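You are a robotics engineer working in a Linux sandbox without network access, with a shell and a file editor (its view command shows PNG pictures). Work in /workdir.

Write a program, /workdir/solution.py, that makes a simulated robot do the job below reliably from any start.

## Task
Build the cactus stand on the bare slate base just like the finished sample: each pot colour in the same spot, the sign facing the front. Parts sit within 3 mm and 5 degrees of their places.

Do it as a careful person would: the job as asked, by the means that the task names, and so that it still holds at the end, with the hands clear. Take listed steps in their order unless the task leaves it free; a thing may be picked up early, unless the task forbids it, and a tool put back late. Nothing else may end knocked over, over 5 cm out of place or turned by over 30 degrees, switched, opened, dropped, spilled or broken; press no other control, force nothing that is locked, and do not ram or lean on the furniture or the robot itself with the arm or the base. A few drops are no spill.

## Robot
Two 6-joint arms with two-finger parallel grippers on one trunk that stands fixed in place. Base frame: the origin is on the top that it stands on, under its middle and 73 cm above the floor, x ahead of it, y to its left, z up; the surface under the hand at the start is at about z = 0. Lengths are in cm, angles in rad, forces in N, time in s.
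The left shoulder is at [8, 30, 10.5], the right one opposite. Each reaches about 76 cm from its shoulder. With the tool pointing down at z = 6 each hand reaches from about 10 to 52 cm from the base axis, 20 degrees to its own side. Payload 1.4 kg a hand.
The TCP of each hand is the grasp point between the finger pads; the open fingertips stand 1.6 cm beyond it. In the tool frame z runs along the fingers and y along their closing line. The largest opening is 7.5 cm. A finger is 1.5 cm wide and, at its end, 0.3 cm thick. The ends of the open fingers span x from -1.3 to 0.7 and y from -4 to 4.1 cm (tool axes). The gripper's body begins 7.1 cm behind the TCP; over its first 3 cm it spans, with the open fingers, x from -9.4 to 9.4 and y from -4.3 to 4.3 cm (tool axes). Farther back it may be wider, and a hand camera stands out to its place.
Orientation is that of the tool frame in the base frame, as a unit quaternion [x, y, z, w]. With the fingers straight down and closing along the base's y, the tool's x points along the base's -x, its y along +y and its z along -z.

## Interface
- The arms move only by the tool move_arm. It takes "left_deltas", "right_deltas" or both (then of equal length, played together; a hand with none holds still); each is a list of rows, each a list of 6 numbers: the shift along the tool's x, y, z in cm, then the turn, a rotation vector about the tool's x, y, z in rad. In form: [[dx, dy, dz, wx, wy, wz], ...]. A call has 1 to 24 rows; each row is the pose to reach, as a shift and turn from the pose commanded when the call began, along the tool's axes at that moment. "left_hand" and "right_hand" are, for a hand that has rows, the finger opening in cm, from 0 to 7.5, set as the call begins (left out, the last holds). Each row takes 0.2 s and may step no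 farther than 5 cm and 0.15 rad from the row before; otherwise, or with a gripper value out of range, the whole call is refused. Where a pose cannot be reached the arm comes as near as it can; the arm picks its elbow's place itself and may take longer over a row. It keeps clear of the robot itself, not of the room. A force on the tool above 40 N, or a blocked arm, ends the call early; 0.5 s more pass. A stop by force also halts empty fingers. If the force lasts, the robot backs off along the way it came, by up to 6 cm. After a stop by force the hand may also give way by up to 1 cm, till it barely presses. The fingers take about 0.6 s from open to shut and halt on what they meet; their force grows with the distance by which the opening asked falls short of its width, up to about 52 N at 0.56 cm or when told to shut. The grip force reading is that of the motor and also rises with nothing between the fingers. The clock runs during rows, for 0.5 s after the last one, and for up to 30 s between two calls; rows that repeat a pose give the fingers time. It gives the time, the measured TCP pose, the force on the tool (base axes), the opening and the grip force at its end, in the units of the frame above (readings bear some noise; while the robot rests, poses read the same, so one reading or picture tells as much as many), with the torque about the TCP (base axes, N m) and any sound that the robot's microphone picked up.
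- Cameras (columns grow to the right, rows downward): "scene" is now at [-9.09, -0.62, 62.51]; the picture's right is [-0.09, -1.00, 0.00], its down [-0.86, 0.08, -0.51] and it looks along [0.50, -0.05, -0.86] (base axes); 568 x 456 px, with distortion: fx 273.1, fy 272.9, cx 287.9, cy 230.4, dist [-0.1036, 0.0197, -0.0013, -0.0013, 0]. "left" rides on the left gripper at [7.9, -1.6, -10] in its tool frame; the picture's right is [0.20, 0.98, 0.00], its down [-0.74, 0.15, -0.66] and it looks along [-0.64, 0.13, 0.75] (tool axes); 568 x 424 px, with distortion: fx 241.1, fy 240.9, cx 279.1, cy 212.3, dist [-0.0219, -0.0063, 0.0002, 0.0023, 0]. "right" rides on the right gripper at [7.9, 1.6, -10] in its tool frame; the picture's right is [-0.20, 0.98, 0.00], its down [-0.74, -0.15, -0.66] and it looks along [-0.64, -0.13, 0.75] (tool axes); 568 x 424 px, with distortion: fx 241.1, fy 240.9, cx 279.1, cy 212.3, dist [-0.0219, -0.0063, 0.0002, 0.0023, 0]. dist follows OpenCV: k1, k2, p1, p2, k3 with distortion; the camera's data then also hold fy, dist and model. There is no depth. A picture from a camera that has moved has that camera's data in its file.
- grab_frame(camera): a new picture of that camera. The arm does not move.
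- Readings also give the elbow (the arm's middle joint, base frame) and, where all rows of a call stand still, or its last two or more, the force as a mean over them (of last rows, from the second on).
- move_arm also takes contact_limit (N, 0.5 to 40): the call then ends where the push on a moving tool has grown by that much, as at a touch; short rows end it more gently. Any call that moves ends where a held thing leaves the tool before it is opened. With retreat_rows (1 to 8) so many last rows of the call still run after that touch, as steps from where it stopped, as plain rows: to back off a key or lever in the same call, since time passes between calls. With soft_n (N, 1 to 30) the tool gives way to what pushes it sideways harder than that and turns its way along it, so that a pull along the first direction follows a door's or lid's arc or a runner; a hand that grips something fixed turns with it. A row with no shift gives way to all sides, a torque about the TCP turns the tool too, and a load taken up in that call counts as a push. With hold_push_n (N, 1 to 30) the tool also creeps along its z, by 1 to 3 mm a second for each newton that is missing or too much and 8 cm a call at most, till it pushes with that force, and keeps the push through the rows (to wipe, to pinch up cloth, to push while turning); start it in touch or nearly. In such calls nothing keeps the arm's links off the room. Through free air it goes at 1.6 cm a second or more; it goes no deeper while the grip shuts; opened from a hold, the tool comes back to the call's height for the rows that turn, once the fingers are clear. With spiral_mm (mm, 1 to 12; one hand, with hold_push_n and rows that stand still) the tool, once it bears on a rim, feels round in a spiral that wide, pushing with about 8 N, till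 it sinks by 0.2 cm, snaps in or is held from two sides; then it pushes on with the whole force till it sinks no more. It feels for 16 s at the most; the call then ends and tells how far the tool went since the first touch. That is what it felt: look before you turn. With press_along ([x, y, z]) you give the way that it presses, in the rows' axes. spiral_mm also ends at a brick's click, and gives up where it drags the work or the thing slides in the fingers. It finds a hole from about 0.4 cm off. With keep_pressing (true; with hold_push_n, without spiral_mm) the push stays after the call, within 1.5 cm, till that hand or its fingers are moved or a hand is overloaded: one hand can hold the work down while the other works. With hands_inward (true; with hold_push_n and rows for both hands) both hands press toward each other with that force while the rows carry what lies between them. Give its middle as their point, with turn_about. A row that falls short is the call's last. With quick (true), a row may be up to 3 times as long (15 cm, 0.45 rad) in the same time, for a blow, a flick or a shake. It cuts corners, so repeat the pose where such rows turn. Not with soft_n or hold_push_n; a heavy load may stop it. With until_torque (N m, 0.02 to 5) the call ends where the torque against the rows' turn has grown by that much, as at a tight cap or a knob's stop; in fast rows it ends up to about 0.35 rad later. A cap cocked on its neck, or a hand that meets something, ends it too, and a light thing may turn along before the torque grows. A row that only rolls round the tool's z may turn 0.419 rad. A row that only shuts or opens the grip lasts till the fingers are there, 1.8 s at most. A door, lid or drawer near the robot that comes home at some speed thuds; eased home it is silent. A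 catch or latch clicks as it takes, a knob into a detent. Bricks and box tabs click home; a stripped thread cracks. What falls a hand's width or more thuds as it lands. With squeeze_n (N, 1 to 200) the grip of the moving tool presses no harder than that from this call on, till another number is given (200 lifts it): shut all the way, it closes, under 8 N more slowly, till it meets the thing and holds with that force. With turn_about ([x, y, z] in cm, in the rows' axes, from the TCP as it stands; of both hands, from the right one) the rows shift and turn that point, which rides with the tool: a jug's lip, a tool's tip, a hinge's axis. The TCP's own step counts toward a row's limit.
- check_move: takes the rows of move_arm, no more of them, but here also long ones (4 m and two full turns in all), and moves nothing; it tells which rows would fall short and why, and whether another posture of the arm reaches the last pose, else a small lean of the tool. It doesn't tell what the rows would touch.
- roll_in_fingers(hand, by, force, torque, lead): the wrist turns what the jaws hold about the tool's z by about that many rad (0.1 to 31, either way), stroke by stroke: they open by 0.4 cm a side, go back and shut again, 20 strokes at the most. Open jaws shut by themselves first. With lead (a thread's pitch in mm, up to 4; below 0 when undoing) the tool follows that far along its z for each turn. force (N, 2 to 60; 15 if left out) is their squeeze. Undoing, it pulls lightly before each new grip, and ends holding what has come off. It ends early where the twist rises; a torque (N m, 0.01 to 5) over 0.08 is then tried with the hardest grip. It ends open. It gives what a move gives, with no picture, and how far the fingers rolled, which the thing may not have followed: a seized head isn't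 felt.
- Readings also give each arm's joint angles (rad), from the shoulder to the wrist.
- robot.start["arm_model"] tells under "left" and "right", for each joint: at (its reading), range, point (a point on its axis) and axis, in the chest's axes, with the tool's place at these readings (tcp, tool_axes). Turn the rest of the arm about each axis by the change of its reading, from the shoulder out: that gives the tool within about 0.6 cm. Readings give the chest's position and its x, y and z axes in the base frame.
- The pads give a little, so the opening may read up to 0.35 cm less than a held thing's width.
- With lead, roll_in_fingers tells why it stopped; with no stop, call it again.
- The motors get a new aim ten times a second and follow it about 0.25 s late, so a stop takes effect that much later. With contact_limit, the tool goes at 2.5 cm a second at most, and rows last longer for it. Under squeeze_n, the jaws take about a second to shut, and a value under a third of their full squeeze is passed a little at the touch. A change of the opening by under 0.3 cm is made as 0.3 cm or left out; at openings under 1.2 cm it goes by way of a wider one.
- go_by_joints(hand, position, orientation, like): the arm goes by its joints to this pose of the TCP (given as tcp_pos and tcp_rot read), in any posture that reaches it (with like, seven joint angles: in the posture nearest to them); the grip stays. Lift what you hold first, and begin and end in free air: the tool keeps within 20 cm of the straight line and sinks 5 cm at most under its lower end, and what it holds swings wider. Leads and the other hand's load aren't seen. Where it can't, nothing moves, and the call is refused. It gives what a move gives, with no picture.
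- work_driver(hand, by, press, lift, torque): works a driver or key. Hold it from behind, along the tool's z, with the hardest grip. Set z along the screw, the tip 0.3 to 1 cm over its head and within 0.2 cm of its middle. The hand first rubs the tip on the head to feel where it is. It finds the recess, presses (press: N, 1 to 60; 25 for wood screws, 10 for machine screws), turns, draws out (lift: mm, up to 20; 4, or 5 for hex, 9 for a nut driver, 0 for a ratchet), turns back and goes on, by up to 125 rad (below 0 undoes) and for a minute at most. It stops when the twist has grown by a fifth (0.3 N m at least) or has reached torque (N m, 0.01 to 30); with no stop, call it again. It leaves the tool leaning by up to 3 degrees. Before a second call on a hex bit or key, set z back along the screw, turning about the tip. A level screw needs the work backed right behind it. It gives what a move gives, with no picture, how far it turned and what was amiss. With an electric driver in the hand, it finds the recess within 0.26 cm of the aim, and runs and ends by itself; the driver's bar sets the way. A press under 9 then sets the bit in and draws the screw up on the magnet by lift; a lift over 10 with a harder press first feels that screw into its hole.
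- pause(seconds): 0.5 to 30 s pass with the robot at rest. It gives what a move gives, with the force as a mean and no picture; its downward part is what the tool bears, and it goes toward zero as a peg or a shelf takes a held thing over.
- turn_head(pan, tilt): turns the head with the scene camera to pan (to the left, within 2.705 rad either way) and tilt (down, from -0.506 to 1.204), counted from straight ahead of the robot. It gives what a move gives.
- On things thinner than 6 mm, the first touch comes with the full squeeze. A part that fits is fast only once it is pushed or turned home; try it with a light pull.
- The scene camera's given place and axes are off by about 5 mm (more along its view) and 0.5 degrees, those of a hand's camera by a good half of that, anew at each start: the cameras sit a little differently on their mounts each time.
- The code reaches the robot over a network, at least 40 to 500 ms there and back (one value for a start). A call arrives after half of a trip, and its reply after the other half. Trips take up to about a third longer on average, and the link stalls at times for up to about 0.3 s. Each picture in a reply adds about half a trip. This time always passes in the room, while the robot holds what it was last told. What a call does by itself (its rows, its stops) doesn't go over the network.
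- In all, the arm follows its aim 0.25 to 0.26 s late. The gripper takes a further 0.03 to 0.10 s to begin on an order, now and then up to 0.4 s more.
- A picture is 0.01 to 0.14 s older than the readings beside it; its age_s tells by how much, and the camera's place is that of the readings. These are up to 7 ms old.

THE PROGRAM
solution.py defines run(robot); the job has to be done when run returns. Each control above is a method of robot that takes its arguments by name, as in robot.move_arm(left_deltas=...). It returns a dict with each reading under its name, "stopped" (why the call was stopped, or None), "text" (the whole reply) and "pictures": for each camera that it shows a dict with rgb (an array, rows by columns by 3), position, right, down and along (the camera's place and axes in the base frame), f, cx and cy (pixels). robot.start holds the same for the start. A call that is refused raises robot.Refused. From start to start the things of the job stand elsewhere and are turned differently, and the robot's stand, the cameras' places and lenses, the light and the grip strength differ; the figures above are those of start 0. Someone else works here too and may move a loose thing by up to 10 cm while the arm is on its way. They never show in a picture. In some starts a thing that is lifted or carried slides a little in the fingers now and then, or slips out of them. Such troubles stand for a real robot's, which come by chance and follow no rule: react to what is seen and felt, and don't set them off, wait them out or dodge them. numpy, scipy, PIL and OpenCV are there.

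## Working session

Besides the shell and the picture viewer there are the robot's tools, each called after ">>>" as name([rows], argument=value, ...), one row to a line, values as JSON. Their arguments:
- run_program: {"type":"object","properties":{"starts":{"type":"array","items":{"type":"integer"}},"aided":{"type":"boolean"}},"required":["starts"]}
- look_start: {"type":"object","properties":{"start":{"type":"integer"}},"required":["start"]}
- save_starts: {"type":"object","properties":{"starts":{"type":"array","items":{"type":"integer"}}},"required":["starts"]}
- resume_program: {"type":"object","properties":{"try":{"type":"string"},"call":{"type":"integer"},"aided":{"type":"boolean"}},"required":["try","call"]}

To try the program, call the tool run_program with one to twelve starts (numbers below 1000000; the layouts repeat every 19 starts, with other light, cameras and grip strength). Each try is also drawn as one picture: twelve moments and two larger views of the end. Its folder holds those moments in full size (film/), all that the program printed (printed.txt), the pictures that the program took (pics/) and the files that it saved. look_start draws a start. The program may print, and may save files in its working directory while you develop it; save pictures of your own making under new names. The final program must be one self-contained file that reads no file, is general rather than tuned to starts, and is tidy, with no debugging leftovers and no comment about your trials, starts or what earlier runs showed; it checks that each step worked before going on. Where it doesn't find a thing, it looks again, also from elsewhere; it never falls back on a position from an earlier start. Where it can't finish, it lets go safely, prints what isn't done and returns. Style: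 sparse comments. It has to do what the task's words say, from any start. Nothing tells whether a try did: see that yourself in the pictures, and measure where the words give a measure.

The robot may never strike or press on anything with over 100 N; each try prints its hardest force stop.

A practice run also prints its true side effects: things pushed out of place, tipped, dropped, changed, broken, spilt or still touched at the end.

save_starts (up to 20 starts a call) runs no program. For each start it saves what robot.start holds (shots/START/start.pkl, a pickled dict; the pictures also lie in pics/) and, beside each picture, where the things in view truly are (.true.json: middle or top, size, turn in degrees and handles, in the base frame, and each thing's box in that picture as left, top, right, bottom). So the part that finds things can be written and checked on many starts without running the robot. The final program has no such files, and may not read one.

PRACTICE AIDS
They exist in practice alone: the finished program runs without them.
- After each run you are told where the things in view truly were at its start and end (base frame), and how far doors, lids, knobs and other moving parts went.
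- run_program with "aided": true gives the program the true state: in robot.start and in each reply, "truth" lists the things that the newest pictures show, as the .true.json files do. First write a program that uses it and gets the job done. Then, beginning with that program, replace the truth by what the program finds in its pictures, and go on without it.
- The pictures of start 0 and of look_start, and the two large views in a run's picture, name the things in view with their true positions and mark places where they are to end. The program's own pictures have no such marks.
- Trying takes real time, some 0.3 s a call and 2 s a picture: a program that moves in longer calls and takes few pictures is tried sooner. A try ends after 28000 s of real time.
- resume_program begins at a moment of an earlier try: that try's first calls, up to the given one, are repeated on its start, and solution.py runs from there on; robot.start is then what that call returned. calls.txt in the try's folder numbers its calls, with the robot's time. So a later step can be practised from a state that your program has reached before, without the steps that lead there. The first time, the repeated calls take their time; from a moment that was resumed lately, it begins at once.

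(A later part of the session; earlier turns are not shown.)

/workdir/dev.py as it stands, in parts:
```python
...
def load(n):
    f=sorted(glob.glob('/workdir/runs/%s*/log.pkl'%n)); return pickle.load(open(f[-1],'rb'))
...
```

```bash
cd /workdir && cat src/j_place.py src/k_job.py; cat x_dev.py e10.py mk.py
```

```text
# ---------------------------------------------------------------- putting a part in its place

class Placing:
    def __init__(self, job, arm, place, turn):
        self.job, self.arm, self.place, self.turn = job, arm, place, turn
        self.kind = KINDS[arm.load.shape]
        self.aside = self.kind.width < 1

    def seat(self, rise=0.0):
        return self.job.seat(self.place) @ flat_pose(0, 0, self.turn, rise)

    def goal(self, rise):
        """The tool's pose with the part so far above its seat."""
        return self.seat(rise) @ inv(self.arm.mount @ self.arm.load.T)

    def entry(self, rise=0.0):
        return self.seat(rise) @ pose(self.kind.entry)

    def error(self):
        """Where the part's leading end is, from its seat."""
        return gap(self.entry(), self.job.held(self.arm).T @ pose(self.kind.entry))

    def look(self, doubt=0.1):
        found = self.job.watch_stand(self.arm, doubt)
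        if found and self.aside:
            self.job.watch_aside(self.arm)
        return found

    def above(self, rim, rise):
        """The pose from which the shoulder alone brings the part down onto a rim."""
        q = self.arm.solve(self.goal(rim), self.arm.q)[0]
        q[1] += rise / self.arm.levers(self.entry(rim)[:3, 3])[1]
        return self.arm.tool_at(q)

    def tell(self, tag):  #DEBUG
        note(tag, self.arm, e=self.error() * [1, 1, 1, 57, 57, 57], f=self.arm.force)  #DEBUG

    def arrive(self):
        job, arm, helper = self.job, self.arm, self.job.other(self.arm)
        job.travel(arm, arm.solve(self.goal(self.kind.rims[0] + 1.5))[0])
        if not job.watch_stand(arm, 1.0):
            raise Trouble("the stand isn't where it was")
        if self.aside:
            q = job.vantage(helper, [job.held(arm), job.base], (24, 30, 36))
            job.travel(helper, q, 2.5, 7.5, alone=False)
            job.watch_aside(arm)

    def align(self, rim):
        arm, tolerance = self.arm, np.array(self.kind.put)
        arm.glide(self.above(rim, 0.35), 0.7)
        for _ in range(3):
            self.look()
            if arm.settle(self.above(rim, 0.25), self.entry(rim), 1.3 * tolerance, 0) < 1:
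                break
            arm.settle(self.above(rim, 0.25), self.entry(rim), tolerance)

    def tap(self, rim):
        """Lets the part down onto a rim, ever more firmly; true if it goes past."""
        arm, point = self.arm, self.entry(rim)[:3, 3]
        q = arm.motor.copy()
        q[1] -= (self.error()[2] - rim) / arm.levers(point)[1]
        for forces in ((0, 1.5), (3, 4), (5.5, 7)):
            arm.send([q + arm.bearing(point, force) for force in forces])
            self.tell("tap")  #DEBUG
            if self.error()[2] < rim - 0.22 - 0.025 * forces[1]:
                return True
        return False

    def press(self):
        """Pushes the part home; true if it is seen to sit there."""
        arm, point = self.arm, self.entry()[:3, 3]
        for force in (4, 9):
            path = arm.line(self.goal(0), pace=0.3)
            if path is None:
                return False
            arm.send([q + arm.bearing(point, f) for q, f in zip(path, np.linspace(1, force, len(path)))])
            self.look()
            self.tell("press")  #DEBUG
            e = self.error()
            if e[2] + np.abs(e[3:5]) @ self.kind.reach < 0.2:
                return True
        return False

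    def release(self):
        job, arm = self.job, self.arm
        part = job.built[self.place] = job.let_go(arm, self.seat())
        view = arm.picture()
        job.watch_stand(arm, 0.3, view)
        seen = Body(part.shape, part.T.copy(), name=part.name)
        others = [arm.fingers()] + [b for b in job.things.values() if b is not part]
        score = search(view, [seen], others, spread(0.15, [2, 2, 0.01 if part.shape is POT else 1]), False, 0.75, 2, 14)
        note("placed " + part.name, arm, view, [seen], score=score, d=gap(part.T, seen.T) * [1, 1, 1, 57, 57, 57], n=seen.shown)  #DEBUG

    def run(self):
        arm = self.arm
        self.arrive()
        snapshot(self.job, "hover", P=self)  #DEBUG
        for _ in range(10):
            rims = [rim for rim in self.kind.rims if self.error()[2] > rim - 0.45] or self.kind.rims[-1:]
            if self.error()[2] < rims[0] + 0.1:
                arm.glide(shifted(arm.tool, (rims[0] + 0.35 - self.error()[2]) * EZ), 0.4)
            self.align(rims[0])
            self.tell("aligned")  #DEBUG
            if self.tap(rims[0]) and len(rims) == 1 and self.press():
                return self.release()
        raise Trouble(f"the {arm.load.name} doesn't go in")


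# ---------------------------------------------------------------- taking and placing

class Kind:
    """How a kind of part is held and put in place."""

    def __init__(self, shape, across, width, opening, tip, leans, rims, entry, reach, take, put, squeeze):
        self.shape, self.across, self.width, self.opening, self.tip = shape, across, width, opening, np.array(tip)
        self.leans, self.rims, self.entry, self.reach = leans, rims, np.array(entry, float), np.array(reach)
        self.take, self.put, self.squeeze, self.depth = take, put, squeeze, rims[0]

    def grasps(self):
        """Poses of the tool in the part's frame, each with a cost."""
        for rank, lean in enumerate(np.array(self.leans) * DEG):
            for yaw in (0,) if self.across == 1 else (np.pi / 2, -np.pi / 2):
                axes = tool_axes(yaw, lean)
                for aside in {BOARD: (0, 1.8, -1.8), SIGN: (0, 2, -2, 4, -4)}.get(self.shape, (0,)):
                    tip = self.tip + aside * EY + 0.55 * abs(np.sin(lean)) * EZ
                    yield 0.3 * rank + 0.6 * abs(aside), pose(tip - 1.6 * axes[:, 2], axes)

    def fills(self, opening):
        return -0.25 < opening - self.width < 0.2

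    def held(self, loose=1.0):
        """How well its pose in the fingers is known: tightly along their closing line."""
        axis = np.arange(3) == self.across
        shift, turn = (0.02, 0.2) if self.width < 1 else (0.05, 1.0)
        return spread(np.where(axis, shift, 0.12 * loose), np.where(axis, 1.5 * loose, turn))

    def pinched(self, within):
        """The part's pose in the tool's frame once the fingers have centred and squared it."""
        closing = within[:3, self.across] * np.sign(within[1, self.across])
        tip = apply(within, self.tip)
        return pose(tip * [1, 0, 1], rot(np.cross(closing, EY))) @ pose(-tip) @ within


KINDS = {
    PANEL: Kind(PANEL, 1, 0.4, 2.4, (0.6, 0, 3.4), (20, 27, 13, 34, 41), [TONGUE], (0, 0, -TONGUE), (0, 3),
                (0.25, 0.1, 0.25, 1.2, 1.5, 1.2), (0.045, 0.04, 0.15, 1.2, 0.7, 0.4), 200),
    BOARD: Kind(BOARD, 0, 3.0, 4.6, (0, 0, 0.14), (14, 20, 7, 26, 0, 33, -8, 40, 47), [TAB], (0, 0, 0), (5, 0),
                (0.2, 0.3, 0.06, 1.5, 1.0, 2.0), (0.05, 0.04, 0.15, 0.7, 1.2, 0.35), 200),
    SIGN: Kind(SIGN, 0, 0.4, 2.0, (0, 0, 1.1), (20, 26, 14, 32, 38, 46), [FORK + NOTCH, FORK], (0, 0, 0), (5, 0),
               (0.1, 0.25, 0.15, 1.2, 1.2, 1.2), (0.05, 0.04, 0.15, 0.7, 1.2, 0.35), 200),
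    POT: Kind(POT, 1, 2.0, 3.8, (0, 0, 0.95), (24, 19, 29, 14, 35, 8, 42), [POCKET], (0, 0, 0), (0, 0),
              (0.1, 0.12, 0.12, 1.5, 1.5, 6), (0.06, 0.06, 0.12, 1.5, 1.5, 6), 20),
}


def backed(T, span):
    """The tool's pose drawn back and up by span."""
    return shifted(T, span * unit(EZ - T[:3, 2]))


class Job(Survey):
    def seat(self, place):
        """Where the part for this place belongs, by the parts that bear it."""
        what, *at = place
        if what == "panel":
            return nudge(self.base.T, [SLOT_X, at[0] * SLOT_Y, BASE_TOP, 0, 0, 0])
        if what == "pot":
            board = self.built["board", at[0]].T
            side = at[1] * np.sign(board[:3, 1] @ self.base.T[:3, 1])
            return pose(apply(board, (0, side * POCKET_Y, BOARD_TOP - POCKET)), self.base.T[:3, :3])
        x, z, up = (STEP_X[at[0]], STEP_Z[at[0]], TAB) if what == "board" else \
            (POST_X, POST_Z - FORK - NOTCH, FORK + NOTCH)
        left, right = (apply(self.built["panel", side].T, (x, 0, z + up)) for side in (1, -1))
        upright = self.base.T[:3, 2]
        ahead = unit(np.cross(left - right, upright))
        return pose((left + right) / 2 - up * upright, frame(ahead, np.cross(upright, ahead), upright))

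    def stance(self, arm, goal, kind, lift, skip):
        """Cost of working at this pose, up to lift above it; None if it can't be done."""
        q, cost, worst = None, 0, 9
        for rise in (0, lift):
            q, off = arm.solve(shifted(goal, rise * EZ), q)
            if off > 0.05:
                return None
            spare = np.minimum(q - arm.limits[:, 0], arm.limits[:, 1] - q)
            cost += 1.5 * (np.maximum(0, 1 - spare / 0.15) ** 2).sum() + 2 * max(0, 1 - q[2] / 0.8)
            worst = min(worst, clearance(arm, q, self.obstacles(*skip), kind.opening, floor=-2))
        return None if worst < 0.15 else cost + 4 * max(0, 1 - worst / 1.2) ** 2

    def plans(self, part, seat):
        """Ways to bring a part to a seat, the best first: (cost, arm, grasp, pose to take it at, turn at the seat)."""
        kind, found = KINDS[part.shape], []
        for arm, (cost, grasp) in itertools.product(self.arms, kind.grasps()):
            def best(T, turns, lift, price):
                costs = [(self.stance(arm, T @ flat_pose(0, 0, turn) @ grasp, kind, lift, [part]), turn)
                         for turn in turns]
                return min([(c + price * abs(wrap(turn)), turn) for c, turn in costs if c is not None], default=None)

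            if part.shape is POT:
                away = part.T[:3, 3] - arm.points[0]
                part.T = flat_pose(*part.T[:2, 3], np.arctan2(away[1], away[0]), part.T[2, 3])
                put = best(seat, np.array([0, 15, -15, 30, -30]) * DEG, kind.depth + 0.6, 1.0)
                take = put and best(part.T, np.arange(-120, 121, 20) * DEG, 1.0, 0.5)
            else:
                put = best(seat, [0], kind.depth + 0.6, 0)
                take = put and best(part.T, [0, np.pi] if part.shape is BOARD else [0], kind.depth + 0.4, 0)
            if take:
                at = part.T @ flat_pose(0, 0, take[1])
                found.append((cost + put[0] + take[0], arm, grasp, at, put[1]))
        return sorted(found, key=lambda plan: plan[0])

    def watch_part(self, arm, part, doubt):
        """Finds a loose part near where it should be; doubt is 1 for a first look."""
        view = arm.picture()
        before, others = part.T.copy(), [arm.fingers()] + [b for b in self.things.values() if b is not part]
        turn = 0.01 if part.shape is POT else 0.3 + 3 * doubt
        tilt = 0.1 if part.shape is POT else 0.5
        lean = 0.5 + 1.5 * doubt if part.shape is PANEL else tilt
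        info = spread([0.1 + 0.6 * doubt, 0.1 + 0.6 * doubt, 0.1 + 0.15 * doubt], [lean, tilt, turn])
        need = 0.4 if KINDS[part.shape].width < 1 else 0.55
        score = search(view, [part], others, info, False, need + 0.25, 6 if doubt > 0.5 else 1, 40 if doubt > 0.5 else 14)
        note("part " + part.name, arm, view, [part], score=score, d=gap(before, part.T) * [1, 1, 1, 57, 57, 57], n=part.shown)  #DEBUG
        part.info = None
        if score < need:
            part.T = before
        return score >= need

    def take(self, arm, part, grasp):
        kind = KINDS[part.shape]
        for span, doubt in ((7.0, 1.0), (2.5, 0.15)):
            self.travel(arm, arm.solve(backed(part.T @ grasp, span))[0], 1.5 * doubt + 0.3, kind.opening)
            if not self.watch_part(arm, part, doubt):
                raise Trouble(f"the {part.name} isn't where it was")
        tip = pose(apply(part.T, kind.tip), part.T[:3, :3])
        arm.glide(backed(part.T @ grasp, 0.4), 0.8)
        arm.settle(backed(part.T @ grasp, 0.3), tip, np.array(kind.take) * [1, 1, 3, 1, 1, 1], 4)
        self.watch_part(arm, part, 0.05)
        arm.settle(part.T @ grasp, tip, kind.take)
        within = inv(arm.tool) @ part.T
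        arm.grip(0, squeeze_n=kind.squeeze)
        note("grip", arm, w=arm.width, e=gap(inv(grasp), within) * [1, 1, 1, 57, 57, 57], f=arm.force)  #DEBUG
        if not kind.fills(arm.width):
            arm.grip(kind.opening)
            arm.glide(backed(arm.tool, 2.5))
            raise Trouble(f"the {part.name} wasn't gripped")
        del self.things[part.name]
        arm.load = Body(part.shape, inv(arm.mount) @ kind.pinched(within), rides=True, name=part.name)
        arm.load.tint, arm.taken = part.tint, part.T
        arm.glide(shifted(arm.tool, (1.5 if part.shape is PANEL else 1.0) * EZ), 0.5)
        self.watch_load(arm, arm.picture())

    def watch_load(self, arm, view):
        load, kind = arm.load, KINDS[arm.load.shape]
        load.T = inv(arm.mount) @ kind.pinched(arm.mount @ load.T)
        before, others = load.T.copy(), [arm.fingers()] + list(self.things.values())
        edge_on = kind.width < 1
        score = search(view, [load], others, kind.held(0.1 if edge_on else 1), False, 0.75, 0)
        if score < 0.75 and not edge_on:
            load.T = before.copy()
            score = search(view, [load], others, kind.held(5), False, 0.75, 5, 40)
        note("load", arm, view, [load], score=score, d=gap(before, load.T) * [1, 1, 1, 57, 57, 57], n=load.shown, w=arm.width)  #DEBUG
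        load.info = None
        if score < 0.4:
            load.T = before
        return score >= 0.4

    def frame_parts(self):
        return [self.base] + [b for b in self.built.values() if b.shape is not POT]

    def find_stand(self, view, hiders, doubt):
        """Moves the view to where it must be to show the stand so."""
        told, parts = view.T.copy(), self.frame_parts()
        others = hiders + [b for b in self.things.values() if b not in parts]
        info = spread(0.12 + 0.4 * doubt, 0.3 + 0.7 * doubt)
        score = search(view, parts, others, info, True, 0.75, 5, 32 if doubt > 0.5 else 14)
        if score > 0.55:
            for b in parts[1:]:
                b.info = spread(0.02, [0.6 if b.shape is PANEL else 0.1, 0.1, 0.15]) if b.shape is not BOARD else \
                    spread([0.03, 0.05, 0.02], 0.2)
            fit(view, parts, others, info, (4, 3, 2), told)
            for b in parts:
                b.info = None
        self.score = score  #DEBUG
        return score > 0.55

    def watch_stand(self, arm, doubt, view=None):
        """Finds the stand, and the part in the hand, in one picture."""
        view = view or arm.picture()
        if arm.load:
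            self.watch_load(arm, view)
        told, before = arm.tool @ arm.mount, self.base.T
        view.T = told.copy()
        found = self.find_stand(view, [arm.fingers()] + [arm.load] * bool(arm.load), doubt)
        if found:
            shift = told @ inv(view.T)
            for b in [self.base, *self.built.values()]:
                b.T = shift @ b.T
        view.T = told
        note("stand", arm, view, self.frame_parts(), score=self.score, d=gap(before, self.base.T) * [1, 1, 1, 57, 57, 57], sd=np.sqrt(np.diag(view.cov))[:3],  #DEBUG
             lean=[gap(self.base.T, b.T)[3] / DEG for b in self.frame_parts() if b.shape is PANEL])  #DEBUG
        return found

    def held(self, arm):
        return Body(arm.load.shape, arm.tool @ arm.mount @ arm.load.T, name=arm.load.name)

    def watch_aside(self, arm):
        """The other hand's camera finds the part that this one sees only edge-on."""
        helper, part = self.other(arm), self.held(arm)
        view, before = helper.picture(), part.T.copy()
        hiders = [helper.fingers(), arm.as_body()]
        if not self.find_stand(view, hiders + [part], 1.0):
            return False
        others = hiders + list(self.things.values())
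        score = search(view, [part], others, KINDS[part.shape].held(3), False, 0.75, 4)
        note("aside", helper, view, [part] + self.frame_parts(), score=score, s2=self.score, d=gap(before, part.T) * [1, 1, 1, 57, 57, 57], sd=np.sqrt(np.diag(part.cov))[:3], n=part.shown)  #DEBUG
        if score > 0.55:
            arm.load.T = inv(arm.tool @ arm.mount) @ part.T
        return score > 0.55

    def lower(self, arm, T):
        """Sets the part in the hand down at a pose on the table."""
        def goal(rise):
            return shifted(T @ inv(arm.mount @ arm.load.T), rise * EZ)

        self.travel(arm, arm.solve(goal(2.0))[0], 1.0)
        self.watch_load(arm, arm.picture())
        arm.glide(goal(0.5), 0.6)
        arm.settle(goal(0.35), T, (0.4, 0.4, 0.2, 1.5, 1.5, 5), 3)
        arm.send([q + arm.bearing(T[:3, 3], 1.5) for q in arm.line(goal(0), pace=0.2) or [arm.q]])
        self.let_go(arm, T)

    def let_go(self, arm, T):
        part = self.things[arm.load.name] = Body(arm.load.shape, T, name=arm.load.name)
        part.tint = arm.load.tint
        arm.send([arm.motor])
        arm.grip(KINDS[part.shape].width + 1.2)
        arm.load = None
        arm.glide(backed(arm.tool, 1.0), 0.5)
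        self.travel(arm, arm.solve(backed(arm.tool, 3.0), arm.q)[0], 0.3)
        return part

    def relay(self, part, place):
        """Moves a part to a spot from which it can be brought to its place."""
        kind, start = KINDS[part.shape], part.T
        points = load_points(part.shape)
        spots = [flat_pose(x, y, yaw) for x in np.arange(16, 40, 3.0) for y in np.arange(-36, 18, 3.0)
                 for yaw in ((0,) if part.shape is POT else (0, 0.7, -0.7))]
        spots = [T for T in spots if self.workplace.find_simplex(apply(T, points)[:, :2]).min() >= 0 and
                 distance(np.c_[apply(T, points), np.zeros(len(points))], self.obstacles(part)) > 2.5]
        for T in sorted(spots, key=lambda T: apart(T, start) + apart(T, self.base.T) - T[0, 3])[:16:2]:
            part.T = T
            onward = self.plans(part, self.seat(place))
            part.T = start
            plans = onward and onward[0][0] < 4 and self.plans(part, T)
            if plans:
                _, arm, grasp, part.T, turn = plans[0]
                self.take(arm, part, grasp)
                return self.lower(arm, T @ flat_pose(0, 0, turn))
        raise Trouble(f"no way to take the {part.name}")

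    def candidates(self, place):
        """The parts that would do for a place, in the order to try them."""
        def effort(board):
            return min([plan[0] for plan in self.plans(board, self.seat(("board", 2)))], default=99)

        if place[0] == "pot":
            return [self.pot_for(place)]
        if place[0] == "board":
            boards = self.loose(BOARD)
            return sorted(boards, key=effort, reverse=True) if len(boards) > 1 else boards
        return sorted(self.loose(PANEL if place[0] == "panel" else SIGN), key=lambda b: -b.T[1, 3])

    def fetch(self, place):
        """Takes a part for the place; gives the arm, and the turn that the part is to have there."""
        for _ in range(3):
            parts = self.candidates(place)
            if not parts:
                raise Trouble(f"no {place[0]} can be found")
            for part in parts:
                for cost, arm, grasp, part.T, turn in self.plans(part, self.seat(place))[:1]:
                    note(f"plan {place} {part.name}", arm, cost=cost, lean=np.arccos(-grasp[2, 2]) / DEG, turn=turn / DEG)  #DEBUG
                    if cost < 6 or part.shape not in (POT, BOARD):
                        self.take(arm, part, grasp)
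                        return arm, turn
            self.relay(parts[0], place)
        raise Trouble(f"no way to bring a {place[0]}")

    def recover(self):
        """Frees the hands after a step that failed, and looks over the table again."""
        for arm in self.arms:
            if arm.load and not KINDS[arm.load.shape].fills(arm.width):
                arm.load = None
            if arm.load and arm.load.shape in (POT, BOARD):
                self.lower(arm, arm.taken)
        self.survey("base")

    def fill(self, place):
        arm = turn = None
        for attempt in range(5):
            try:
                if attempt:
                    self.recover()
                if not (arm and arm.load):
                    arm, turn = self.fetch(place)
                return Placing(self, arm, place, turn).run()
            except Trouble as trouble:
                note(f"TROUBLE {trouble}")  #DEBUG
                snapshot(self, "trouble")  #DEBUG
                print(f"{place[0]}: {trouble}")
        raise Trouble(f"the {place[0]} couldn't be put in its place")

    def prepare(self):
        self.clear_view()
        self.survey("base", "rack", "holder", "sample")
        for arm in (self.left, self.right):
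            self.calibrate(arm)
        self.read_sample()
        self.inspect_pots()
        corners = np.vstack([apply(b.T, b.shape.corners)[:, :2] for b in self.things.values()])
        self.workplace = Delaunay(corners)

    def build(self):
        for place in PLACES:
            if place not in self.built:
                snapshot(self, "_".join(map(str, place)))  #DEBUG
                self.fill(place)


WALL = {}; T0 = time.time()
class Counted:
    def __init__(self, robot, n=0): self._r, self.n = robot, n
    def __getattr__(self, k):
        v = getattr(self._r, k)
        if k in ('start', 'Refused') or not callable(v): return v
        def call(**kw):
            self.n += 1
            t = time.time(); out = v(**kw); w = WALL.setdefault(k, [0, 0]); w[0] += 1; w[1] += time.time() - t
            self.last = out
            return out
        return call

NAMED = ('BASE', 'PANEL', 'BOARD', 'SIGN', 'POT', 'SAMPLE', 'RACK', 'HOLDER')
def snapshot(job, tag, **extra):
    class P(pickle.Pickler):
        def persistent_id(self, o):
            if o is job.robot: return 'robot'
            for k in NAMED:
                if k in globals() and o is globals()[k]: return k
            if isinstance(o, type) and globals().get(o.__name__) is o: return o.__name__
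    with open('snap_%03d_%s.pkl' % (job.robot.n, tag), 'wb') as f: P(f).dump((job.robot.n, job, extra))
    note('snapshot %d %s' % (job.robot.n, tag))

def restore(robot):
    import base64, io, zlib
    R = Counted(robot)
    class U(pickle.Unpickler):
        def persistent_load(self, k): return R if k == 'robot' else globals()[k]
    R.n, job, extra = U(io.BytesIO(zlib.decompress(base64.b64decode(STATE)))).load()
    return job, extra

def timing(): print('wall %d cpu %d' % (time.time() - T0, time.process_time()), {k: (n, round(t)) for k, (n, t) in WALL.items()})


def run(robot):
    B, ex = restore(robot) if STATE else (Job(Counted(robot)), {})
    try:
        if not STATE: B.prepare()
        if 'P' in ex: ex['P'].run()
        B.build()
        for A in B.arms: B.park(A)
    except Trouble as e:
        print('TROUBLE', e)
    finally:
        dump(); timing()
import sys,glob,base64,zlib
parts=[open(f).read() for f in sorted(glob.glob('/workdir/src/[a-z]_*.py'))]
state=None
for a in sys.argv[1:]:
    if a.endswith('.pkl'): state=base64.b64encode(zlib.compress(open(a,'rb').read())).decode()
    else: parts.append(open(a).read())
if len(sys.argv)>1: parts.append('\nSTATE = %r\n'%state)
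open('/workdir/solution.py','w').write(''.join(parts))
import py_compile; py_compile.compile('/workdir/solution.py',doraise=True)
```

```bash
cd /workdir && cat dev.py; ls runs/025_start19 runs/025_start21 runs/025_start30; grep -n -E "plan|TROUBLE|grip|snapshot" runs/025_start19/log.txt | cut -c1-200
```

```text
import pickle,glob,sys,os,time
for f in sorted(glob.glob('/workdir/src/[a-z]_*.py')): exec(compile(open(f).read(),f,'exec'))
np.set_printoptions(precision=3,suppress=True,linewidth=200)
def draw(view,bodies,others=(),sc=3,box=None,rot180=True,dots=True,gamma=0.8):
    im=cv2.resize((255*(view.rgb/255)**gamma).astype(np.uint8),None,fx=sc,fy=sc,interpolation=cv2.INTER_CUBIC)
    allb=list(bodies)+list(others); pts=[]
    for b in bodies:
        e=outline(view,b,allb)
        if not len(e['P']): continue
        d,st=edge_offsets(*edge_strength(view,b,e,2),1.5); pts.append(e['uv'])
        for uv,dd,s in zip(e['uv'],d,st):
            c=(0,255,0) if (abs(dd)<0.9 and s>2.5) else (255,0,0)
            if dots: cv2.circle(im,tuple(np.round(((uv+.5)*sc-.5)*8).astype(int)),8,c,-1,cv2.LINE_AA,3)
    if box=='auto' and pts:
        p=np.vstack(pts); lo=np.maximum(p.min(0)-12,0); hi=p.max(0)+12; im=im[int(lo[1]*sc):int(hi[1]*sc),int(lo[0]*sc):int(hi[0]*sc)]
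    if rot180: im=im[::-1,::-1]
    if box is not None and box!='auto': im=im[int(box[1]*sc):int(box[3]*sc),int(box[0]*sc):int(box[2]*sc)]
    return np.ascontiguousarray(im)
def save(ims,cols=2,f='/workdir/tmp/a.png'):
    ims=list(ims); H=max(i.shape[0] for i in ims);W=max(i.shape[1] for i in ims)
    ims=[np.pad(i,((0,H-i.shape[0]),(0,W-i.shape[1]),(0,0))) for i in ims]
    while len(ims)%cols: ims.append(ims[0]*0)
    cv2.imwrite(f,np.vstack([np.hstack(ims[i:i+cols]) for i in range(0,len(ims),cols)])[...,::-1].astype(np.uint8))
def rectify(v,T,w,h,s,ex=(0,-1,0),ey=(-1,0,0)):
    u,vv=np.meshgrid((np.arange(int(w*s))+.5)/s-w/2,(np.arange(int(h*s))+.5)/s-h/2)
    P=apply(T,u[...,None]*np.array(ex)+vv[...,None]*np.array(ey)); m=v.project(P).astype(np.float32)
    return np.clip(cv2.remap(v.rgb,m,None,cv2.INTER_CUBIC),0,255).astype(np.uint8)
from scipy.optimize import least_squares
def refit(build,par,obs,names=None,iters=3,reach=3,fixed=(),prior=None,verbose=True):
    """build(par,item)->shape ; obs: list of dict(view,body,others,key(pose group),dof mask,item)"""
    keys=[k for k in par if k not in fixed]
    groups=list(dict.fromkeys(o['key'] for o in obs)); mask={o['key']:np.array(o.get('dof',[1]*6),bool) for o in obs}
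    for it in range(iters):
        data=[]
        for o in obs:
            b=o['body']; b.shape=build(par,o.get('item')); v=o['view']
            e=outline(v,b,[b]+list(o.get('others',())))
            if not len(e['P']): continue
            d,st=edge_offsets(*edge_strength(v,b,e,reach),0.6*reach+.3); ok=st>3
            w=(st**2/(st**2+64)*np.minimum(e['size']/3,1.5)*np.where(e['kind']==CREASE,.5,1))**.5
            data.append((o,e['ids'][ok],(e['uv']+d[:,None]*e['n'])[ok],e['n'][ok],w[ok],b.in_camera(v)))
        def res(x):
            p=dict(par); p.update(zip(keys,x)); cache={}; out=[]
            for o,ids,tg,n,w,C in data:
                k=o.get('item')
                if k not in cache:
                    sh=build(p,k,False); cache[k]=np.array([l[0] for l in sh.lines]),np.array([l[1] for l in sh.lines])
                A,B=cache[k]; i=ids[:,0].astype(int); P=A[i]+ids[:,1:]*(B[i]-A[i])
                g=len(keys)+6*groups.index(o['key'])
                out.append(((o['view'].pixels(apply(nudge(C,x[g:g+6]*mask[o['key']]),P))-tg)*n).sum(1)*w)
            out.append((x[:len(keys)]-[par[k] for k in keys])*3); out.append(x[len(keys):]*0.1)
            return np.concatenate(out)
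        x0=np.r_[[par[k] for k in keys],np.zeros(6*len(groups))]
        r=least_squares(res,x0,loss='cauchy',f_scale=0.5,max_nfev=12)
        par.update(zip(keys,r.x)); done=set()
        for o in obs:
            g=len(keys)+6*groups.index(o['key'])
            if id(o['body']) not in done: o['body'].T=nudge(o['body'].T,r.x[g:g+6]*mask[o['key']]); done.add(id(o['body']))
            o['body'].shape=build(par,o.get('item'))
    sd=np.sqrt(np.diag(np.linalg.inv(r.jac.T@r.jac)))*0.5
    if verbose: print('n',len(r.fun),'mad',np.median(np.abs(r.fun)).round(3),' '.join(f'{k}={par[k]:.3f}({s:.3f})' for k,s in zip(keys,sd)))
    return par
def tcp_of(r,h): return pose(r[h+'_tcp_pos'],Rotation.from_quat(r[h+'_tcp_rot']).as_matrix())
def mount(h):
    s=1 if h=='right' else -1
    return pose([7.9,1.64*s,-10.05],Rotation.from_matrix(np.array([[-.203*s,.979,0],[-.7395,-.153*s,-.656],[-.642,-.133*s,.755]]).T).as_matrix())
def view_of(rec):
    v=View.__new__(View); v.rgb=rec['rgb'].astype(np.float32); v.h,v.w=v.rgb.shape[:2]; v.f,v.c,v.dist,v.told,T=rec['cam']; v.T=T.copy(); return v
def load(n):
    f=sorted(glob.glob('/workdir/runs/%s*/log.pkl'%n)); return pickle.load(open(f[-1],'rb'))
def up(rec,s=1):
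    im=rec['rgb'][::-1,::-1] if rec['arm'] else rec['rgb']
    return cv2.resize(np.ascontiguousarray(im),None,fx=s,fy=s,interpolation=cv2.INTER_AREA if s<1 else cv2.INTER_CUBIC)
def shape_of(n):
    for k,s in (('base',BASE),('panel',PANEL),('board',BOARD),('sign',SIGN)):
        if n.startswith(k): return s
    return POT
def scene_of(rec):
    v=view_of(rec); G=Body(gripper_shape(1 if rec['arm']=='right' else -1,round(rec['width'],2)),inv(rec['mount']),rides=True)
    bs=[Body(shape_of(n),T.copy(),rides=r,name=n) for n,T,r,_,_ in rec['bodies']]
    if rec.get('load') and not any(b.rides for b in bs): bs.append(Body(shape_of(rec['load'][0]),rec['load'][1].copy(),rides=True,name=rec['load'][0]))
    return v,bs,G
def show(L,idx,sc=2,cols=2,box='auto',dots=True):
    ims=[]
    for i in idx:
        v,bs,G=scene_of(L[i]); im=draw(v,bs,[G],sc=sc,box=box,dots=dots); cv2.putText(im,str(i),(5,20),0,.7,(255,255,0),2); ims.append(im)
    save(ims,cols)
def show(L,idx,sc=2,cols=2,box='auto',dots=True):
    ims=[]
    for i in idx:
        v,bs,G=scene_of(L[i]); im=draw(v,bs,[G],sc=sc,box=box,dots=dots); cv2.putText(im,str(i),(5,20),0,.7,(255,255,0),2); ims.append(im)
    H=max(i.shape[0] for i in ims); rows=[np.hstack([np.pad(m,((0,H-m.shape[0]),(0,4),(0,0))) for m in ims[k:k+cols]]) for k in range(0,len(ims),cols)]
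    W=max(r.shape[1] for r in rows); im=np.vstack([np.pad(r,((0,0),(0,W-r.shape[1]),(0,0))) for r in rows]); s=min(1,1700/W,1400/im.shape[0])
    cv2.imwrite('/workdir/tmp/a.png',cv2.resize(im,None,fx=s,fy=s,interpolation=cv2.INTER_AREA)[...,::-1])
def unsnap(f):
    class U(pickle.Unpickler):
        def persistent_load(self,k): return None if k=='robot' else globals()[k]
    return U(open(sorted(glob.glob('/workdir/runs/'+f))[-1],'rb')).load()[1:]
runs/025_start19:
calls.txt
film
film.png
log.pkl
log.txt
pics
printed.txt
snap_048_panel_1.pkl
snap_064_hover.pkl
snap_086_panel_-1.pkl
snap_104_hover.pkl
snap_201_board_0.pkl
snap_223_trouble.pkl
snap_228_trouble.pkl
snap_254_trouble.pkl
snap_255_trouble.pkl
snap_281_trouble.pkl
solution.py
steps.pkl

runs/025_start21:
calls.txt
film
film.png
log.pkl
log.txt
pics
printed.txt
snap_047_panel_1.pkl
snap_063_hover.pkl
snap_082_panel_-1.pkl
snap_100_hover.pkl
snap_130_board_0.pkl
snap_145_hover.pkl
snap_167_board_1.pkl
snap_183_hover.pkl
snap_194_board_2.pkl
snap_208_hover.pkl
snap_218_pot_2_1.pkl
snap_249_trouble.pkl
snap_265_trouble.pkl
snap_281_hover.pkl
snap_293_pot_2_-1.pkl
snap_306_hover.pkl
snap_323_pot_1_1.pkl
snap_336_hover.pkl
snap_367_pot_1_-1.pkl
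snap_386_trouble.pkl
snap_403_hover.pkl
snap_439_pot_0_1.pkl
snap_456_hover.pkl
snap_472_pot_0_-1.pkl
snap_495_hover.pkl
snap_805_trouble.pkl
snap_811_trouble.pkl
snap_820_trouble.pkl
snap_829_trouble.pkl
snap_838_trouble.pkl
solution.py
steps.pkl

runs/025_start30:
calls.txt
film
film.png
log.pkl
log.txt
pics
printed.txt
solution.py
steps.pkl
31:25 snapshot 48 panel_1 
32:26 plan ('panel', 1) panel 1 l cost=0.03 lean=20. turn=0.
38:32 grip l w=0.33 e=[-0.18,-0.1,-0.18,-0.12,0.62,-0.46] f=[1.7,-1.4,1.3]
43:37 snapshot 64 hover 
61:55 snapshot 86 panel_-1 
62:56 plan ('panel', -1) panel 2 r cost=0.3 lean=27. turn=0.
68:62 grip r w=0.33 e=[-0.07,-0.08,0.1,-0.01,0.74,-0.19] f=[2.,3.1,1.1]
73:67 snapshot 104 hover 
150:144 snapshot 201 board_0 
151:145 plan ('board', 0) board 3 r cost=2.17 lean=40. turn=0.
157:151 grip r w=0. e=[0.22,1.78,-2.34,7.33,-1.04,-1.65] f=[-0.6,0.3,-1.2]
158:152 TROUBLE the board 3 wasn't gripped 
159:153 snapshot 223 trouble 
161:155 plan ('board', 0) board 3 r cost=2.17 lean=40. turn=0.
162:156 TROUBLE the right arm stopped: it fell short 
163:157 snapshot 228 trouble 
165:159 plan ('board', 0) board 3 r cost=2.17 lean=40. turn=0.
171:165 grip r w=0. e=[0.59,3.11,-2.74,12.93,-2.96,-1.97] f=[-0.9,0.8,-1.5]
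172:166 TROUBLE the board 3 wasn't gripped 
173:167 snapshot 254 trouble 
174:168 TROUBLE the right arm stopped: it fell short 
175:169 snapshot 255 trouble 
177:171 plan ('board', 0) board 3 r cost=2.17 lean=40. turn=0.
183:177 grip r w=0. e=[0.72,2.48,-2.57,11.9,-2.66,-2.22] f=[1.9,-0.2,-1.6]
184:178 TROUBLE the board 3 wasn't gripped 
185:179 snapshot 281 trouble 
```

```bash
cd /workdir && grep -n -E "plan|TROUBLE|grip|snapshot" runs/025_start21/log.txt | cut -c1-200; tail -5 runs/025_start21/calls.txt; head -c 1500 runs/025_start21/calls.txt
```

```text
32:26 snapshot 47 panel_1 
33:27 plan ('panel', 1) panel 1 l cost=0.03 lean=20. turn=0.
39:33 grip l w=0.33 e=[-0.03,0.08,-0.2,0.22,0.37,-0.12] f=[1.6,-0.8,1.6]
44:38 snapshot 63 hover 
63:57 snapshot 82 panel_-1 
64:58 plan ('panel', -1) panel 2 r cost=0.3 lean=27. turn=0.
70:64 grip r w=0.33 e=[0.06,-0.04,0.09,0.22,1.04,0.06] f=[1.5,1.9,1.2]
75:69 snapshot 100 hover 
99:93 snapshot 130 board_0 
100:94 plan ('board', 0) board 5 l cost=0. lean=14. turn=0.
106:100 grip l w=2.9 e=[0.05,-0.11,-0.04,0.1,0.06,-0.15] f=[-1.6,1.,-0.4]
110:104 snapshot 145 hover 
129:123 snapshot 167 board_1 
130:124 plan ('board', 1) board 3 r cost=0.3 lean=20. turn=0.
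136:130 grip r w=2.89 e=[0.16,0.18,-0.01,0.93,-0.49,-0.5] f=[0.3,1.1,1.2]
140:134 snapshot 183 hover 
152:146 snapshot 194 board_2 
153:147 plan ('board', 2) board 4 r cost=0. lean=14. turn=0.
159:153 grip r w=2.9 e=[0.02,-0.04,-0.07,-0.37,-0.29,0.18] f=[-0.5,1.5,-0.2]
163:157 snapshot 208 hover 
174:168 snapshot 218 pot_2_1 
175:169 plan ('pot', 2, 1) pot 6 l cost=6.69 lean=42. turn=0.
181:175 grip l w=1.96 e=[0.06,0.12,0.16,0.14,-0.25,0.77] f=[-1.7,6.5,-0.2]
185:179 plan ('pot', 2, 1) pot 6 r cost=1.75 lean=24. turn=0.
186:180 TROUBLE the left arm stopped: it fell short 
187:181 snapshot 249 trouble 
189:183 plan ('pot', 2, 1) pot 6 r cost=1.75 lean=24. turn=0.
195:189 grip r w=2.9 e=[-0.02,0.,0.08,-0.24,0.13,-0.06] f=[0.5,0.6,0.3]
196:190 TROUBLE the pot 6 wasn't gripped 
197:191 snapshot 265 trouble 
199:193 plan ('pot', 2, 1) pot 6 r cost=1.75 lean=24. turn=0.
205:199 grip r w=2.14 e=[-0.02,0.09,0.04,0.5,-0.2,-0.15] f=[-0.8,0.1,-0.3]
209:203 snapshot 281 hover 
224:218 snapshot 293 pot_2_-1 
225:219 plan ('pot', 2, -1) pot 9 r cost=1.58 lean=24. turn=0.
231:225 grip r w=2.03 e=[0.06,0.,0.04,0.13,-0.08,0.] f=[1.5,0.6,0.8]
235:229 snapshot 306 hover 
255:249 snapshot 323 pot_1_1 
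256:250 plan ('pot', 1, 1) pot 10 r cost=1.58 lean=24. turn=0.
262:256 grip r w=2.12 e=[-0.06,0.02,-0.01,-0.09,0.64,0.31] f=[1.9,-0.2,-0.2]
266:260 snapshot 336 hover 
302:296 snapshot 367 pot_1_-1 
303:297 plan ('pot', 1, -1) pot 8 l cost=1.59 lean=24. turn=0.
309:303 grip l w=2.64 e=[-0.04,-0.02,0.16,-0.23,0.02,0.27] f=[0.2,-3.3,0.]
310:304 TROUBLE the pot 8 wasn't gripped 
311:305 snapshot 386 trouble 
313:307 plan ('pot', 1, -1) pot 8 l cost=1.59 lean=24. turn=0.
319:313 grip l w=2.04 e=[0.07,-0.06,-0.05,-0.54,0.32,-0.08] f=[-0.9,1.6,-0.5]
323:317 snapshot 403 hover 
343:337 snapshot 439 pot_0_1 
344:338 plan ('pot', 0, 1) pot 11 r cost=1.77 lean=24. turn=0.
350:344 grip r w=2.05 e=[0.03,0.01,0.04,-0.26,-0.51,0.55] f=[-0.7,1.3,1.1]
354:348 snapshot 456 hover 
375:369 snapshot 472 pot_0_-1 
376:370 plan ('pot', 0, -1) pot 7 r cost=1.6 lean=24. turn=0.
382:376 grip r w=2.05 e=[1.88,-0.05,-2.66,-0.01,-7.04,-0.72] f=[-0.9,-0.5,-2.7]
386:380 snapshot 495 hover 
547:541 TROUBLE the pot 7 doesn't go in 
548:542 snapshot 805 trouble 
551:545 plan ('pot', 0, -1) pot 24 r cost=1.58 lean=24. turn=0.
552:546 TROUBLE the right arm stopped: it fell short 
553:547 snapshot 811 trouble 
555:549 plan ('pot', 0, -1) pot 24 r cost=1.58 lean=24. turn=0.
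558:552 TROUBLE the right arm stopped: it fell short 
559:553 snapshot 820 trouble 
561:555 plan ('pot', 0, -1) pot 24 r cost=1.58 lean=24. turn=0.
564:558 TROUBLE the right arm stopped: it fell short 
565:559 snapshot 829 trouble 
567:561 plan ('pot', 0, -1) pot 24 r cost=1.58 lean=24. turn=0.
570:564 TROUBLE the right arm stopped: it fell short 
571:565 snapshot 838 trouble 
834 1361.1 s move_arm
835 1361.5 s grab_frame
836 1363.1 s move_arm
837 1363.5 s grab_frame
838 1365.4 s move_arm
1 3.5 s move_arm
2 4.7 s go_by_joints
3 8.4 s move_arm
4 9.6 s go_by_joints
5 11.1 s turn_head
6 11.5 s grab_frame
7 19.4 s move_arm
8 19.9 s grab_frame
9 23.1 s move_arm
10 23.5 s grab_frame
11 26.7 s move_arm
12 27.1 s grab_frame
13 30.6 s move_arm
14 31.0 s grab_frame
15 36.1 s move_arm
16 36.7 s grab_frame
17 40.3 s move_arm
18 40.7 s grab_frame
19 43.7 s move_arm
20 44.2 s grab_frame
21 47.1 s move_arm
22 47.6 s grab_frame
23 55.0 s move_arm
24 59.2 s move_arm
25 62.6 s move_arm
26 63.0 s grab_frame
27 65.5 s move_arm
28 65.9 s grab_frame
29 69.7 s move_arm
30 70.1 s grab_frame
31 73.6 s move_arm
32 74.1 s grab_frame
33 79.3 s move_arm
34 79.7 s grab_frame
35 84.8 s move_arm
36 85.2 s grab_frame
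37 87.7 s move_arm
38 88.1 s grab_frame
39 91.4 s move_arm
40 91.8 s grab_frame
41 98.4 s move_arm
42 99.8 s move_arm
43 100.2 s grab_frame
44 104.9 s move_arm
45 105.3 s grab_frame
46 109.2 s move_arm
47 109.6 s grab_frame
48 114.2 s move_arm
49 119.7 s move_arm
50 120.1 s grab_frame
51 122.1 s move_arm
52 122.5 s grab_frame
53 124.5 s move_arm
54 124.8 s grab_frame
55 126.3 s move_arm
56 128.0 s move_arm
57 130.0 s move_arm
58 130.5 s grab_frame
59 136.3 s move_arm
60 136.7 s grab_frame
61 144.2 s move_arm
62 145.7 s move_arm
63 146.1 s grab_frame
64 148.3 s move_arm
65 148.7 s grab_frame
66 149.4 s grab_frame
67 151.4 s move_arm
68 152.6 s move_arm
69 152.9 s grab_frame
70 153.6 s grab_frame
71 155.6 s move_arm
72 157.1 s move_arm
73 158.4 s move_arm
74 158.8 s grab_frame
75 1
```

```bash
cd /workdir && cat > t1.py <<'E'
from dev import *
L=load('025_start21')
for i in list(range(366,392))+list(range(172,190)):
    r=L[i]
    if r['arm']: print(i,r['tag'][:22].ljust(22),r['arm'][0],'motor',r['motor'].round(3),'aim-m',(r['aim']-r['motor']).round(3),'tool',r['tool'][:3,3].round(1),'F',r['force'])
    else: print(i,r['tag'])
E
python t1.py
```

```text
366 press                  r motor [0.871 0.101 1.955 0.873 1.861 0.929] aim-m [ 0.001  0.027  0.018 -0.002 -0.001 -0.016] tool [27.3 -6.1  6.4] F [ 0.1 -0.5  6.1]
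367 stand                  r motor [0.897 0.059 1.852 1.03  1.862 0.96 ] aim-m [ 0.003 -0.015 -0.022  0.015  0.002  0.008] tool [26.3 -6.  10.1] F [ 1.  -0.6 -2.7]
368 placed pot 11          r motor [0.897 0.059 1.852 1.03  1.862 0.96 ] aim-m [ 0.003 -0.015 -0.022  0.015  0.002  0.008] tool [26.3 -6.  10.1] F [ 1.  -0.6 -2.7]
369 snapshot 472 pot_0_-1
370 plan ('pot', 0, -1) po r motor [0.897 0.059 1.852 1.03  1.862 0.96 ] aim-m [ 0.003 -0.015 -0.022  0.015  0.002  0.008] tool [26.3 -6.  10.1] F [ 1.  -0.6 -2.7]
371 part pot 7             r motor [ 0.206 -0.553  2.362  0.921  1.544 -0.054] aim-m [-0.007  0.002  0.002 -0.021 -0.012 -0.019] tool [ 24.1 -25.5   9.4] F [3.3 0.1 2.6]
372 part pot 7             r motor [ 0.223 -0.496  2.419  0.83   1.544 -0.054] aim-m [-0.005  0.027  0.096 -0.132 -0.006 -0.005] tool [ 24.6 -25.    7.1] F [0.1 0.3 1.4]
373 settle                 r motor [ 0.215 -0.342  2.265  0.952  1.539 -0.072] aim-m [-0.005  0.047  0.122 -0.167 -0.002 -0.018] tool [ 25.4 -24.9   8.4] F [-3.3  0.8 -3.2]
374 part pot 7             r motor [ 0.215 -0.342  2.265  0.952  1.539 -0.072] aim-m [-0.005  0.047  0.122 -0.167 -0.002 -0.018] tool [ 25.4 -24.9   8.4] F [-3.3  0.8 -3.2]
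375 settle                 r motor [ 0.215 -0.371  2.387  0.835  1.539 -0.07 ] aim-m [-0.009  0.07   0.104 -0.18   0.    -0.005] tool [ 24.9 -25.    5.8] F [-2.2 -0.3 -3. ]
376 grip                   r motor [ 0.223 -0.396  2.257  1.003  1.54  -0.065] aim-m [-0.007  0.026  0.13  -0.168 -0.    -0.005] tool [ 24.4 -25.1   9.4] F [-0.9 -0.5 -2.7]
377 load                   r motor [ 0.229 -0.392  2.044  1.211  1.54  -0.063] aim-m [-0.007 -0.005  0.15  -0.15  -0.001 -0.002] tool [ 24.2 -25.   14.7] F [-2.7 -1.8 -4.1]
378 load                   r motor [ 0.767 -0.054  1.752  1.254  1.758  0.817] aim-m [-0.006 -0.032  0.185 -0.184  0.009 -0.   ] tool [ 25.4 -10.6  15.4] F [3.4 3.  2. ]
379 stand                  r motor [ 0.767 -0.054  1.752  1.254  1.758  0.817] aim-m [-0.006 -0.032  0.185 -0.184  0.009 -0.   ] tool [ 25.4 -10.6  15.4] F [3.4 3.  2. ]
380 snapshot 495 hover
381 load                   r motor [ 0.895 -0.182  1.938  1.128  1.922  0.935] aim-m [-0.001 -0.02   0.179 -0.185  0.015 -0.   ] tool [ 24.  -10.6  13.9] F [3.1 3.  2.1]
382 stand                  r motor [ 0.895 -0.182  1.938  1.128  1.922  0.935] aim-m [-0.001 -0.02   0.179 -0.185  0.015 -0.   ] tool [ 24.  -10.6  13.9] F [3.1 3.  2.1]
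383 settle                 r motor [ 0.895 -0.182  1.938  1.128  1.922  0.935] aim-m [-0.001 -0.02   0.179 -0.185  0.015 -0.   ] tool [ 24.  -10.6  13.9] F [3.1 3.  2.1]
384 settle                 r motor [ 0.935 -0.182  1.963  1.119  1.997  1.021] aim-m [-0.006 -0.     0.167 -0.172  0.006 -0.007] tool [ 24.  -10.6  13.5] F [ 0.3 -0.2  0.3]
385 load                   r motor [ 0.935 -0.182  1.963  1.119  1.997  1.021] aim-m [-0.006 -0.     0.167 -0.172  0.006 -0.007] tool [ 24.  -10.6  13.5] F [ 0.3 -0.2  0.3]
386 stand                  r motor [ 0.935 -0.182  1.963  1.119  1.997  1.021] aim-m [-0.006 -0.     0.167 -0.172  0.006 -0.007] tool [ 24.  -10.6  13.5] F [ 0.3 -0.2  0.3]
387 settle                 r motor [ 0.935 -0.182  1.963  1.119  1.997  1.021] aim-m [-0.006 -0.     0.167 -0.172  0.006 -0.007] tool [ 24.  -10.6  13.5] F [ 0.3 -0.2  0.3]
388 settle                 r motor [ 0.965 -0.182  1.967  1.128  2.023  1.09 ] aim-m [-0.002 -0.001  0.167 -0.165  0.004 -0.002] tool [ 23.7 -10.3  13.5] F [2.3 1.7 1.2]
389 load                   r motor [ 0.965 -0.182  1.967  1.128  2.023  1.09 ] aim-m [-0.002 -0.001  0.167 -0.165  0.004 -0.002] tool [ 23.7 -10.3  13.5] F [2.3 1.7 1.2]
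390 stand                  r motor [ 0.965 -0.182  1.967  1.128  2.023  1.09 ] aim-m [-0.002 -0.001  0.167 -0.165  0.004 -0.002] tool [ 23.7 -10.3  13.5] F [2.3 1.7 1.2]
391 settle                 r motor [ 0.965 -0.182  1.967  1.128  2.023  1.09 ] aim-m [-0.002 -0.001  0.167 -0.165  0.004 -0.002] tool [ 23.7 -10.3  13.5] F [2.3 1.7 1.2]
172 settle                 l motor [ 1.296  0.881  1.021  0.651  1.034 -0.654] aim-m [ 0.004  0.005  0.012 -0.029  0.004  0.003] tool [ 15.6 -25.8   3. ] F [-0.3  0.8  0.5]
173 part pot 6             l motor [ 1.296  0.881  1.021  0.651  1.034 -0.654] aim-m [ 0.004  0.005  0.012 -0.029  0.004  0.003] tool [ 15.6 -25.8   3. ] F [-0.3  0.8  0.5]
174 settle                 l motor [ 1.296  0.892  1.019  0.648  1.028 -0.668] aim-m [ 0.     0.002  0.001 -0.024  0.002 -0.002] tool [ 15.6 -25.9   2.5] F [-1.8  4.2 -1.4]
175 grip                   l motor [ 1.296  0.892  1.019  0.651  1.026 -0.669] aim-m [-0.     0.     0.    -0.003  0.001  0.   ] tool [ 15.5 -25.8   2.5] F [-1.7  6.5 -0.2]
176 load                   l motor [ 1.295  0.891  0.986  0.7    1.022 -0.668] aim-m [ 0.001 -0.004 -0.012  0.004  0.004 -0.   ] tool [ 15.4 -25.6   3.3] F [-0.4 -0.2 -1.9]
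177 load                   l motor [1.241 0.94  0.872 0.868 2.116 0.843] aim-m [-0.001 -0.036  0.006 -0.027  0.023  0.005] tool [ 29.5 -20.4   3.4] F [  3.8 -11.5   1. ]
178 settle                 l motor [1.242 0.934 0.927 0.799 2.119 0.846] aim-m [-0.001 -0.001  0.012 -0.02   0.028  0.015] tool [ 29.6 -20.7   2.5] F [ 1.1 -3.2  0.9]
179 plan ('pot', 2, 1) pot r motor [-0.855 -0.355  1.752  1.446  1.575 -0.003] aim-m [-0.005 -0.012  0.014  0.005  0.012  0.016] tool [ 17.8 -43.5  21.3] F [ 1.9 -0.8  2.6]
180 TROUBLE the left arm stopped: it fell short
181 snapshot 249 trouble
182 survey
183 plan ('pot', 2, 1) pot r motor [-0.855 -0.355  1.752  1.446  1.575 -0.003] aim-m [-0.005 -0.012  0.014  0.005  0.012  0.016] tool [ 17.8 -43.5  21.3] F [ 1.9 -0.8  2.6]
184 part pot 6             r motor [ 0.243 -0.284  2.204  0.846  1.368 -0.457] aim-m [ 0.005 -0.004  0.014 -0.016 -0.012 -0.01 ] tool [ 29.3 -22.3   9.4] F [1.7 0.3 2.5]
185 part pot 6             r motor [ 0.266 -0.217  2.332  0.656  1.389 -0.431] aim-m [ 0.006  0.007  0.017 -0.022  0.011  0.014] tool [ 29.7 -21.7   5. ] F [ 0.1 -1.4  2.9]
186 settle                 r motor [ 0.267 -0.179  2.396  0.537  1.387 -0.422] aim-m [-0.006  0.004  0.005 -0.013 -0.001 -0.001] tool [ 30.1 -21.4   2.8] F [0.  1.1 1.3]
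187 part pot 6             r motor [ 0.267 -0.179  2.396  0.537  1.387 -0.422] aim-m [-0.006  0.004  0.005 -0.013 -0.001 -0.001] tool [ 30.1 -21.4   2.8] F [0.  1.1 1.3]
188 settle                 r motor [ 0.265 -0.17   2.398  0.529  1.378 -0.423] aim-m [-0.002  0.012  0.002 -0.012 -0.013 -0.   ] tool [ 30.2 -21.3   2.6] F [-1.7  0.3  0.7]
189 grip                   r motor [ 0.265 -0.17   2.397  0.529  1.374 -0.422] aim-m [ 0.    -0.     0.001 -0.001  0.003 -0.   ] tool [ 30.2 -21.2   2.6] F [0.5 0.6 0.3]
```

```bash
cd /workdir && ls; grep -l "fall short" runs/*/printed.txt runs/*/log.txt 2>/dev/null; grep -h "fall short" runs/02[0-3]*/printed.txt runs/02[0-3]*/log.txt | cut -c1-420 | awk 'NR%15==1' | head -12
```

```text
__pycache__
c1.py
c2.py
c3.py
c4.py
c5.py
crop.py
dev.py
e1.py
e10.py
e2.py
e3.py
e4.py
e5.py
e6.py
e7.py
e8.py
e9.py
g1.py
g2.py
g3.py
kin.py
log.txt
mk.py
mont.py
ov.py
p1.py
p2.py
pics
runs
s1.py
s2.py
s3.py
sh.py
shots
solution.py
src
start0
t1.py
t2.py
t3.py
tmp
x_dev.py
x_truth.py
xlib.py
runs/020_start0/printed.txt
runs/021_start0/log.txt
left 0 -8 [1.54 0.78 1.17 1.27 1.6  0.04] 1.6976042476300717 left hand would fall short: row 2 (row 2: the arm would meet the other arm; short by 0.4 cm and 0.0 rad; another posture of the arm reaches the last pose)
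```

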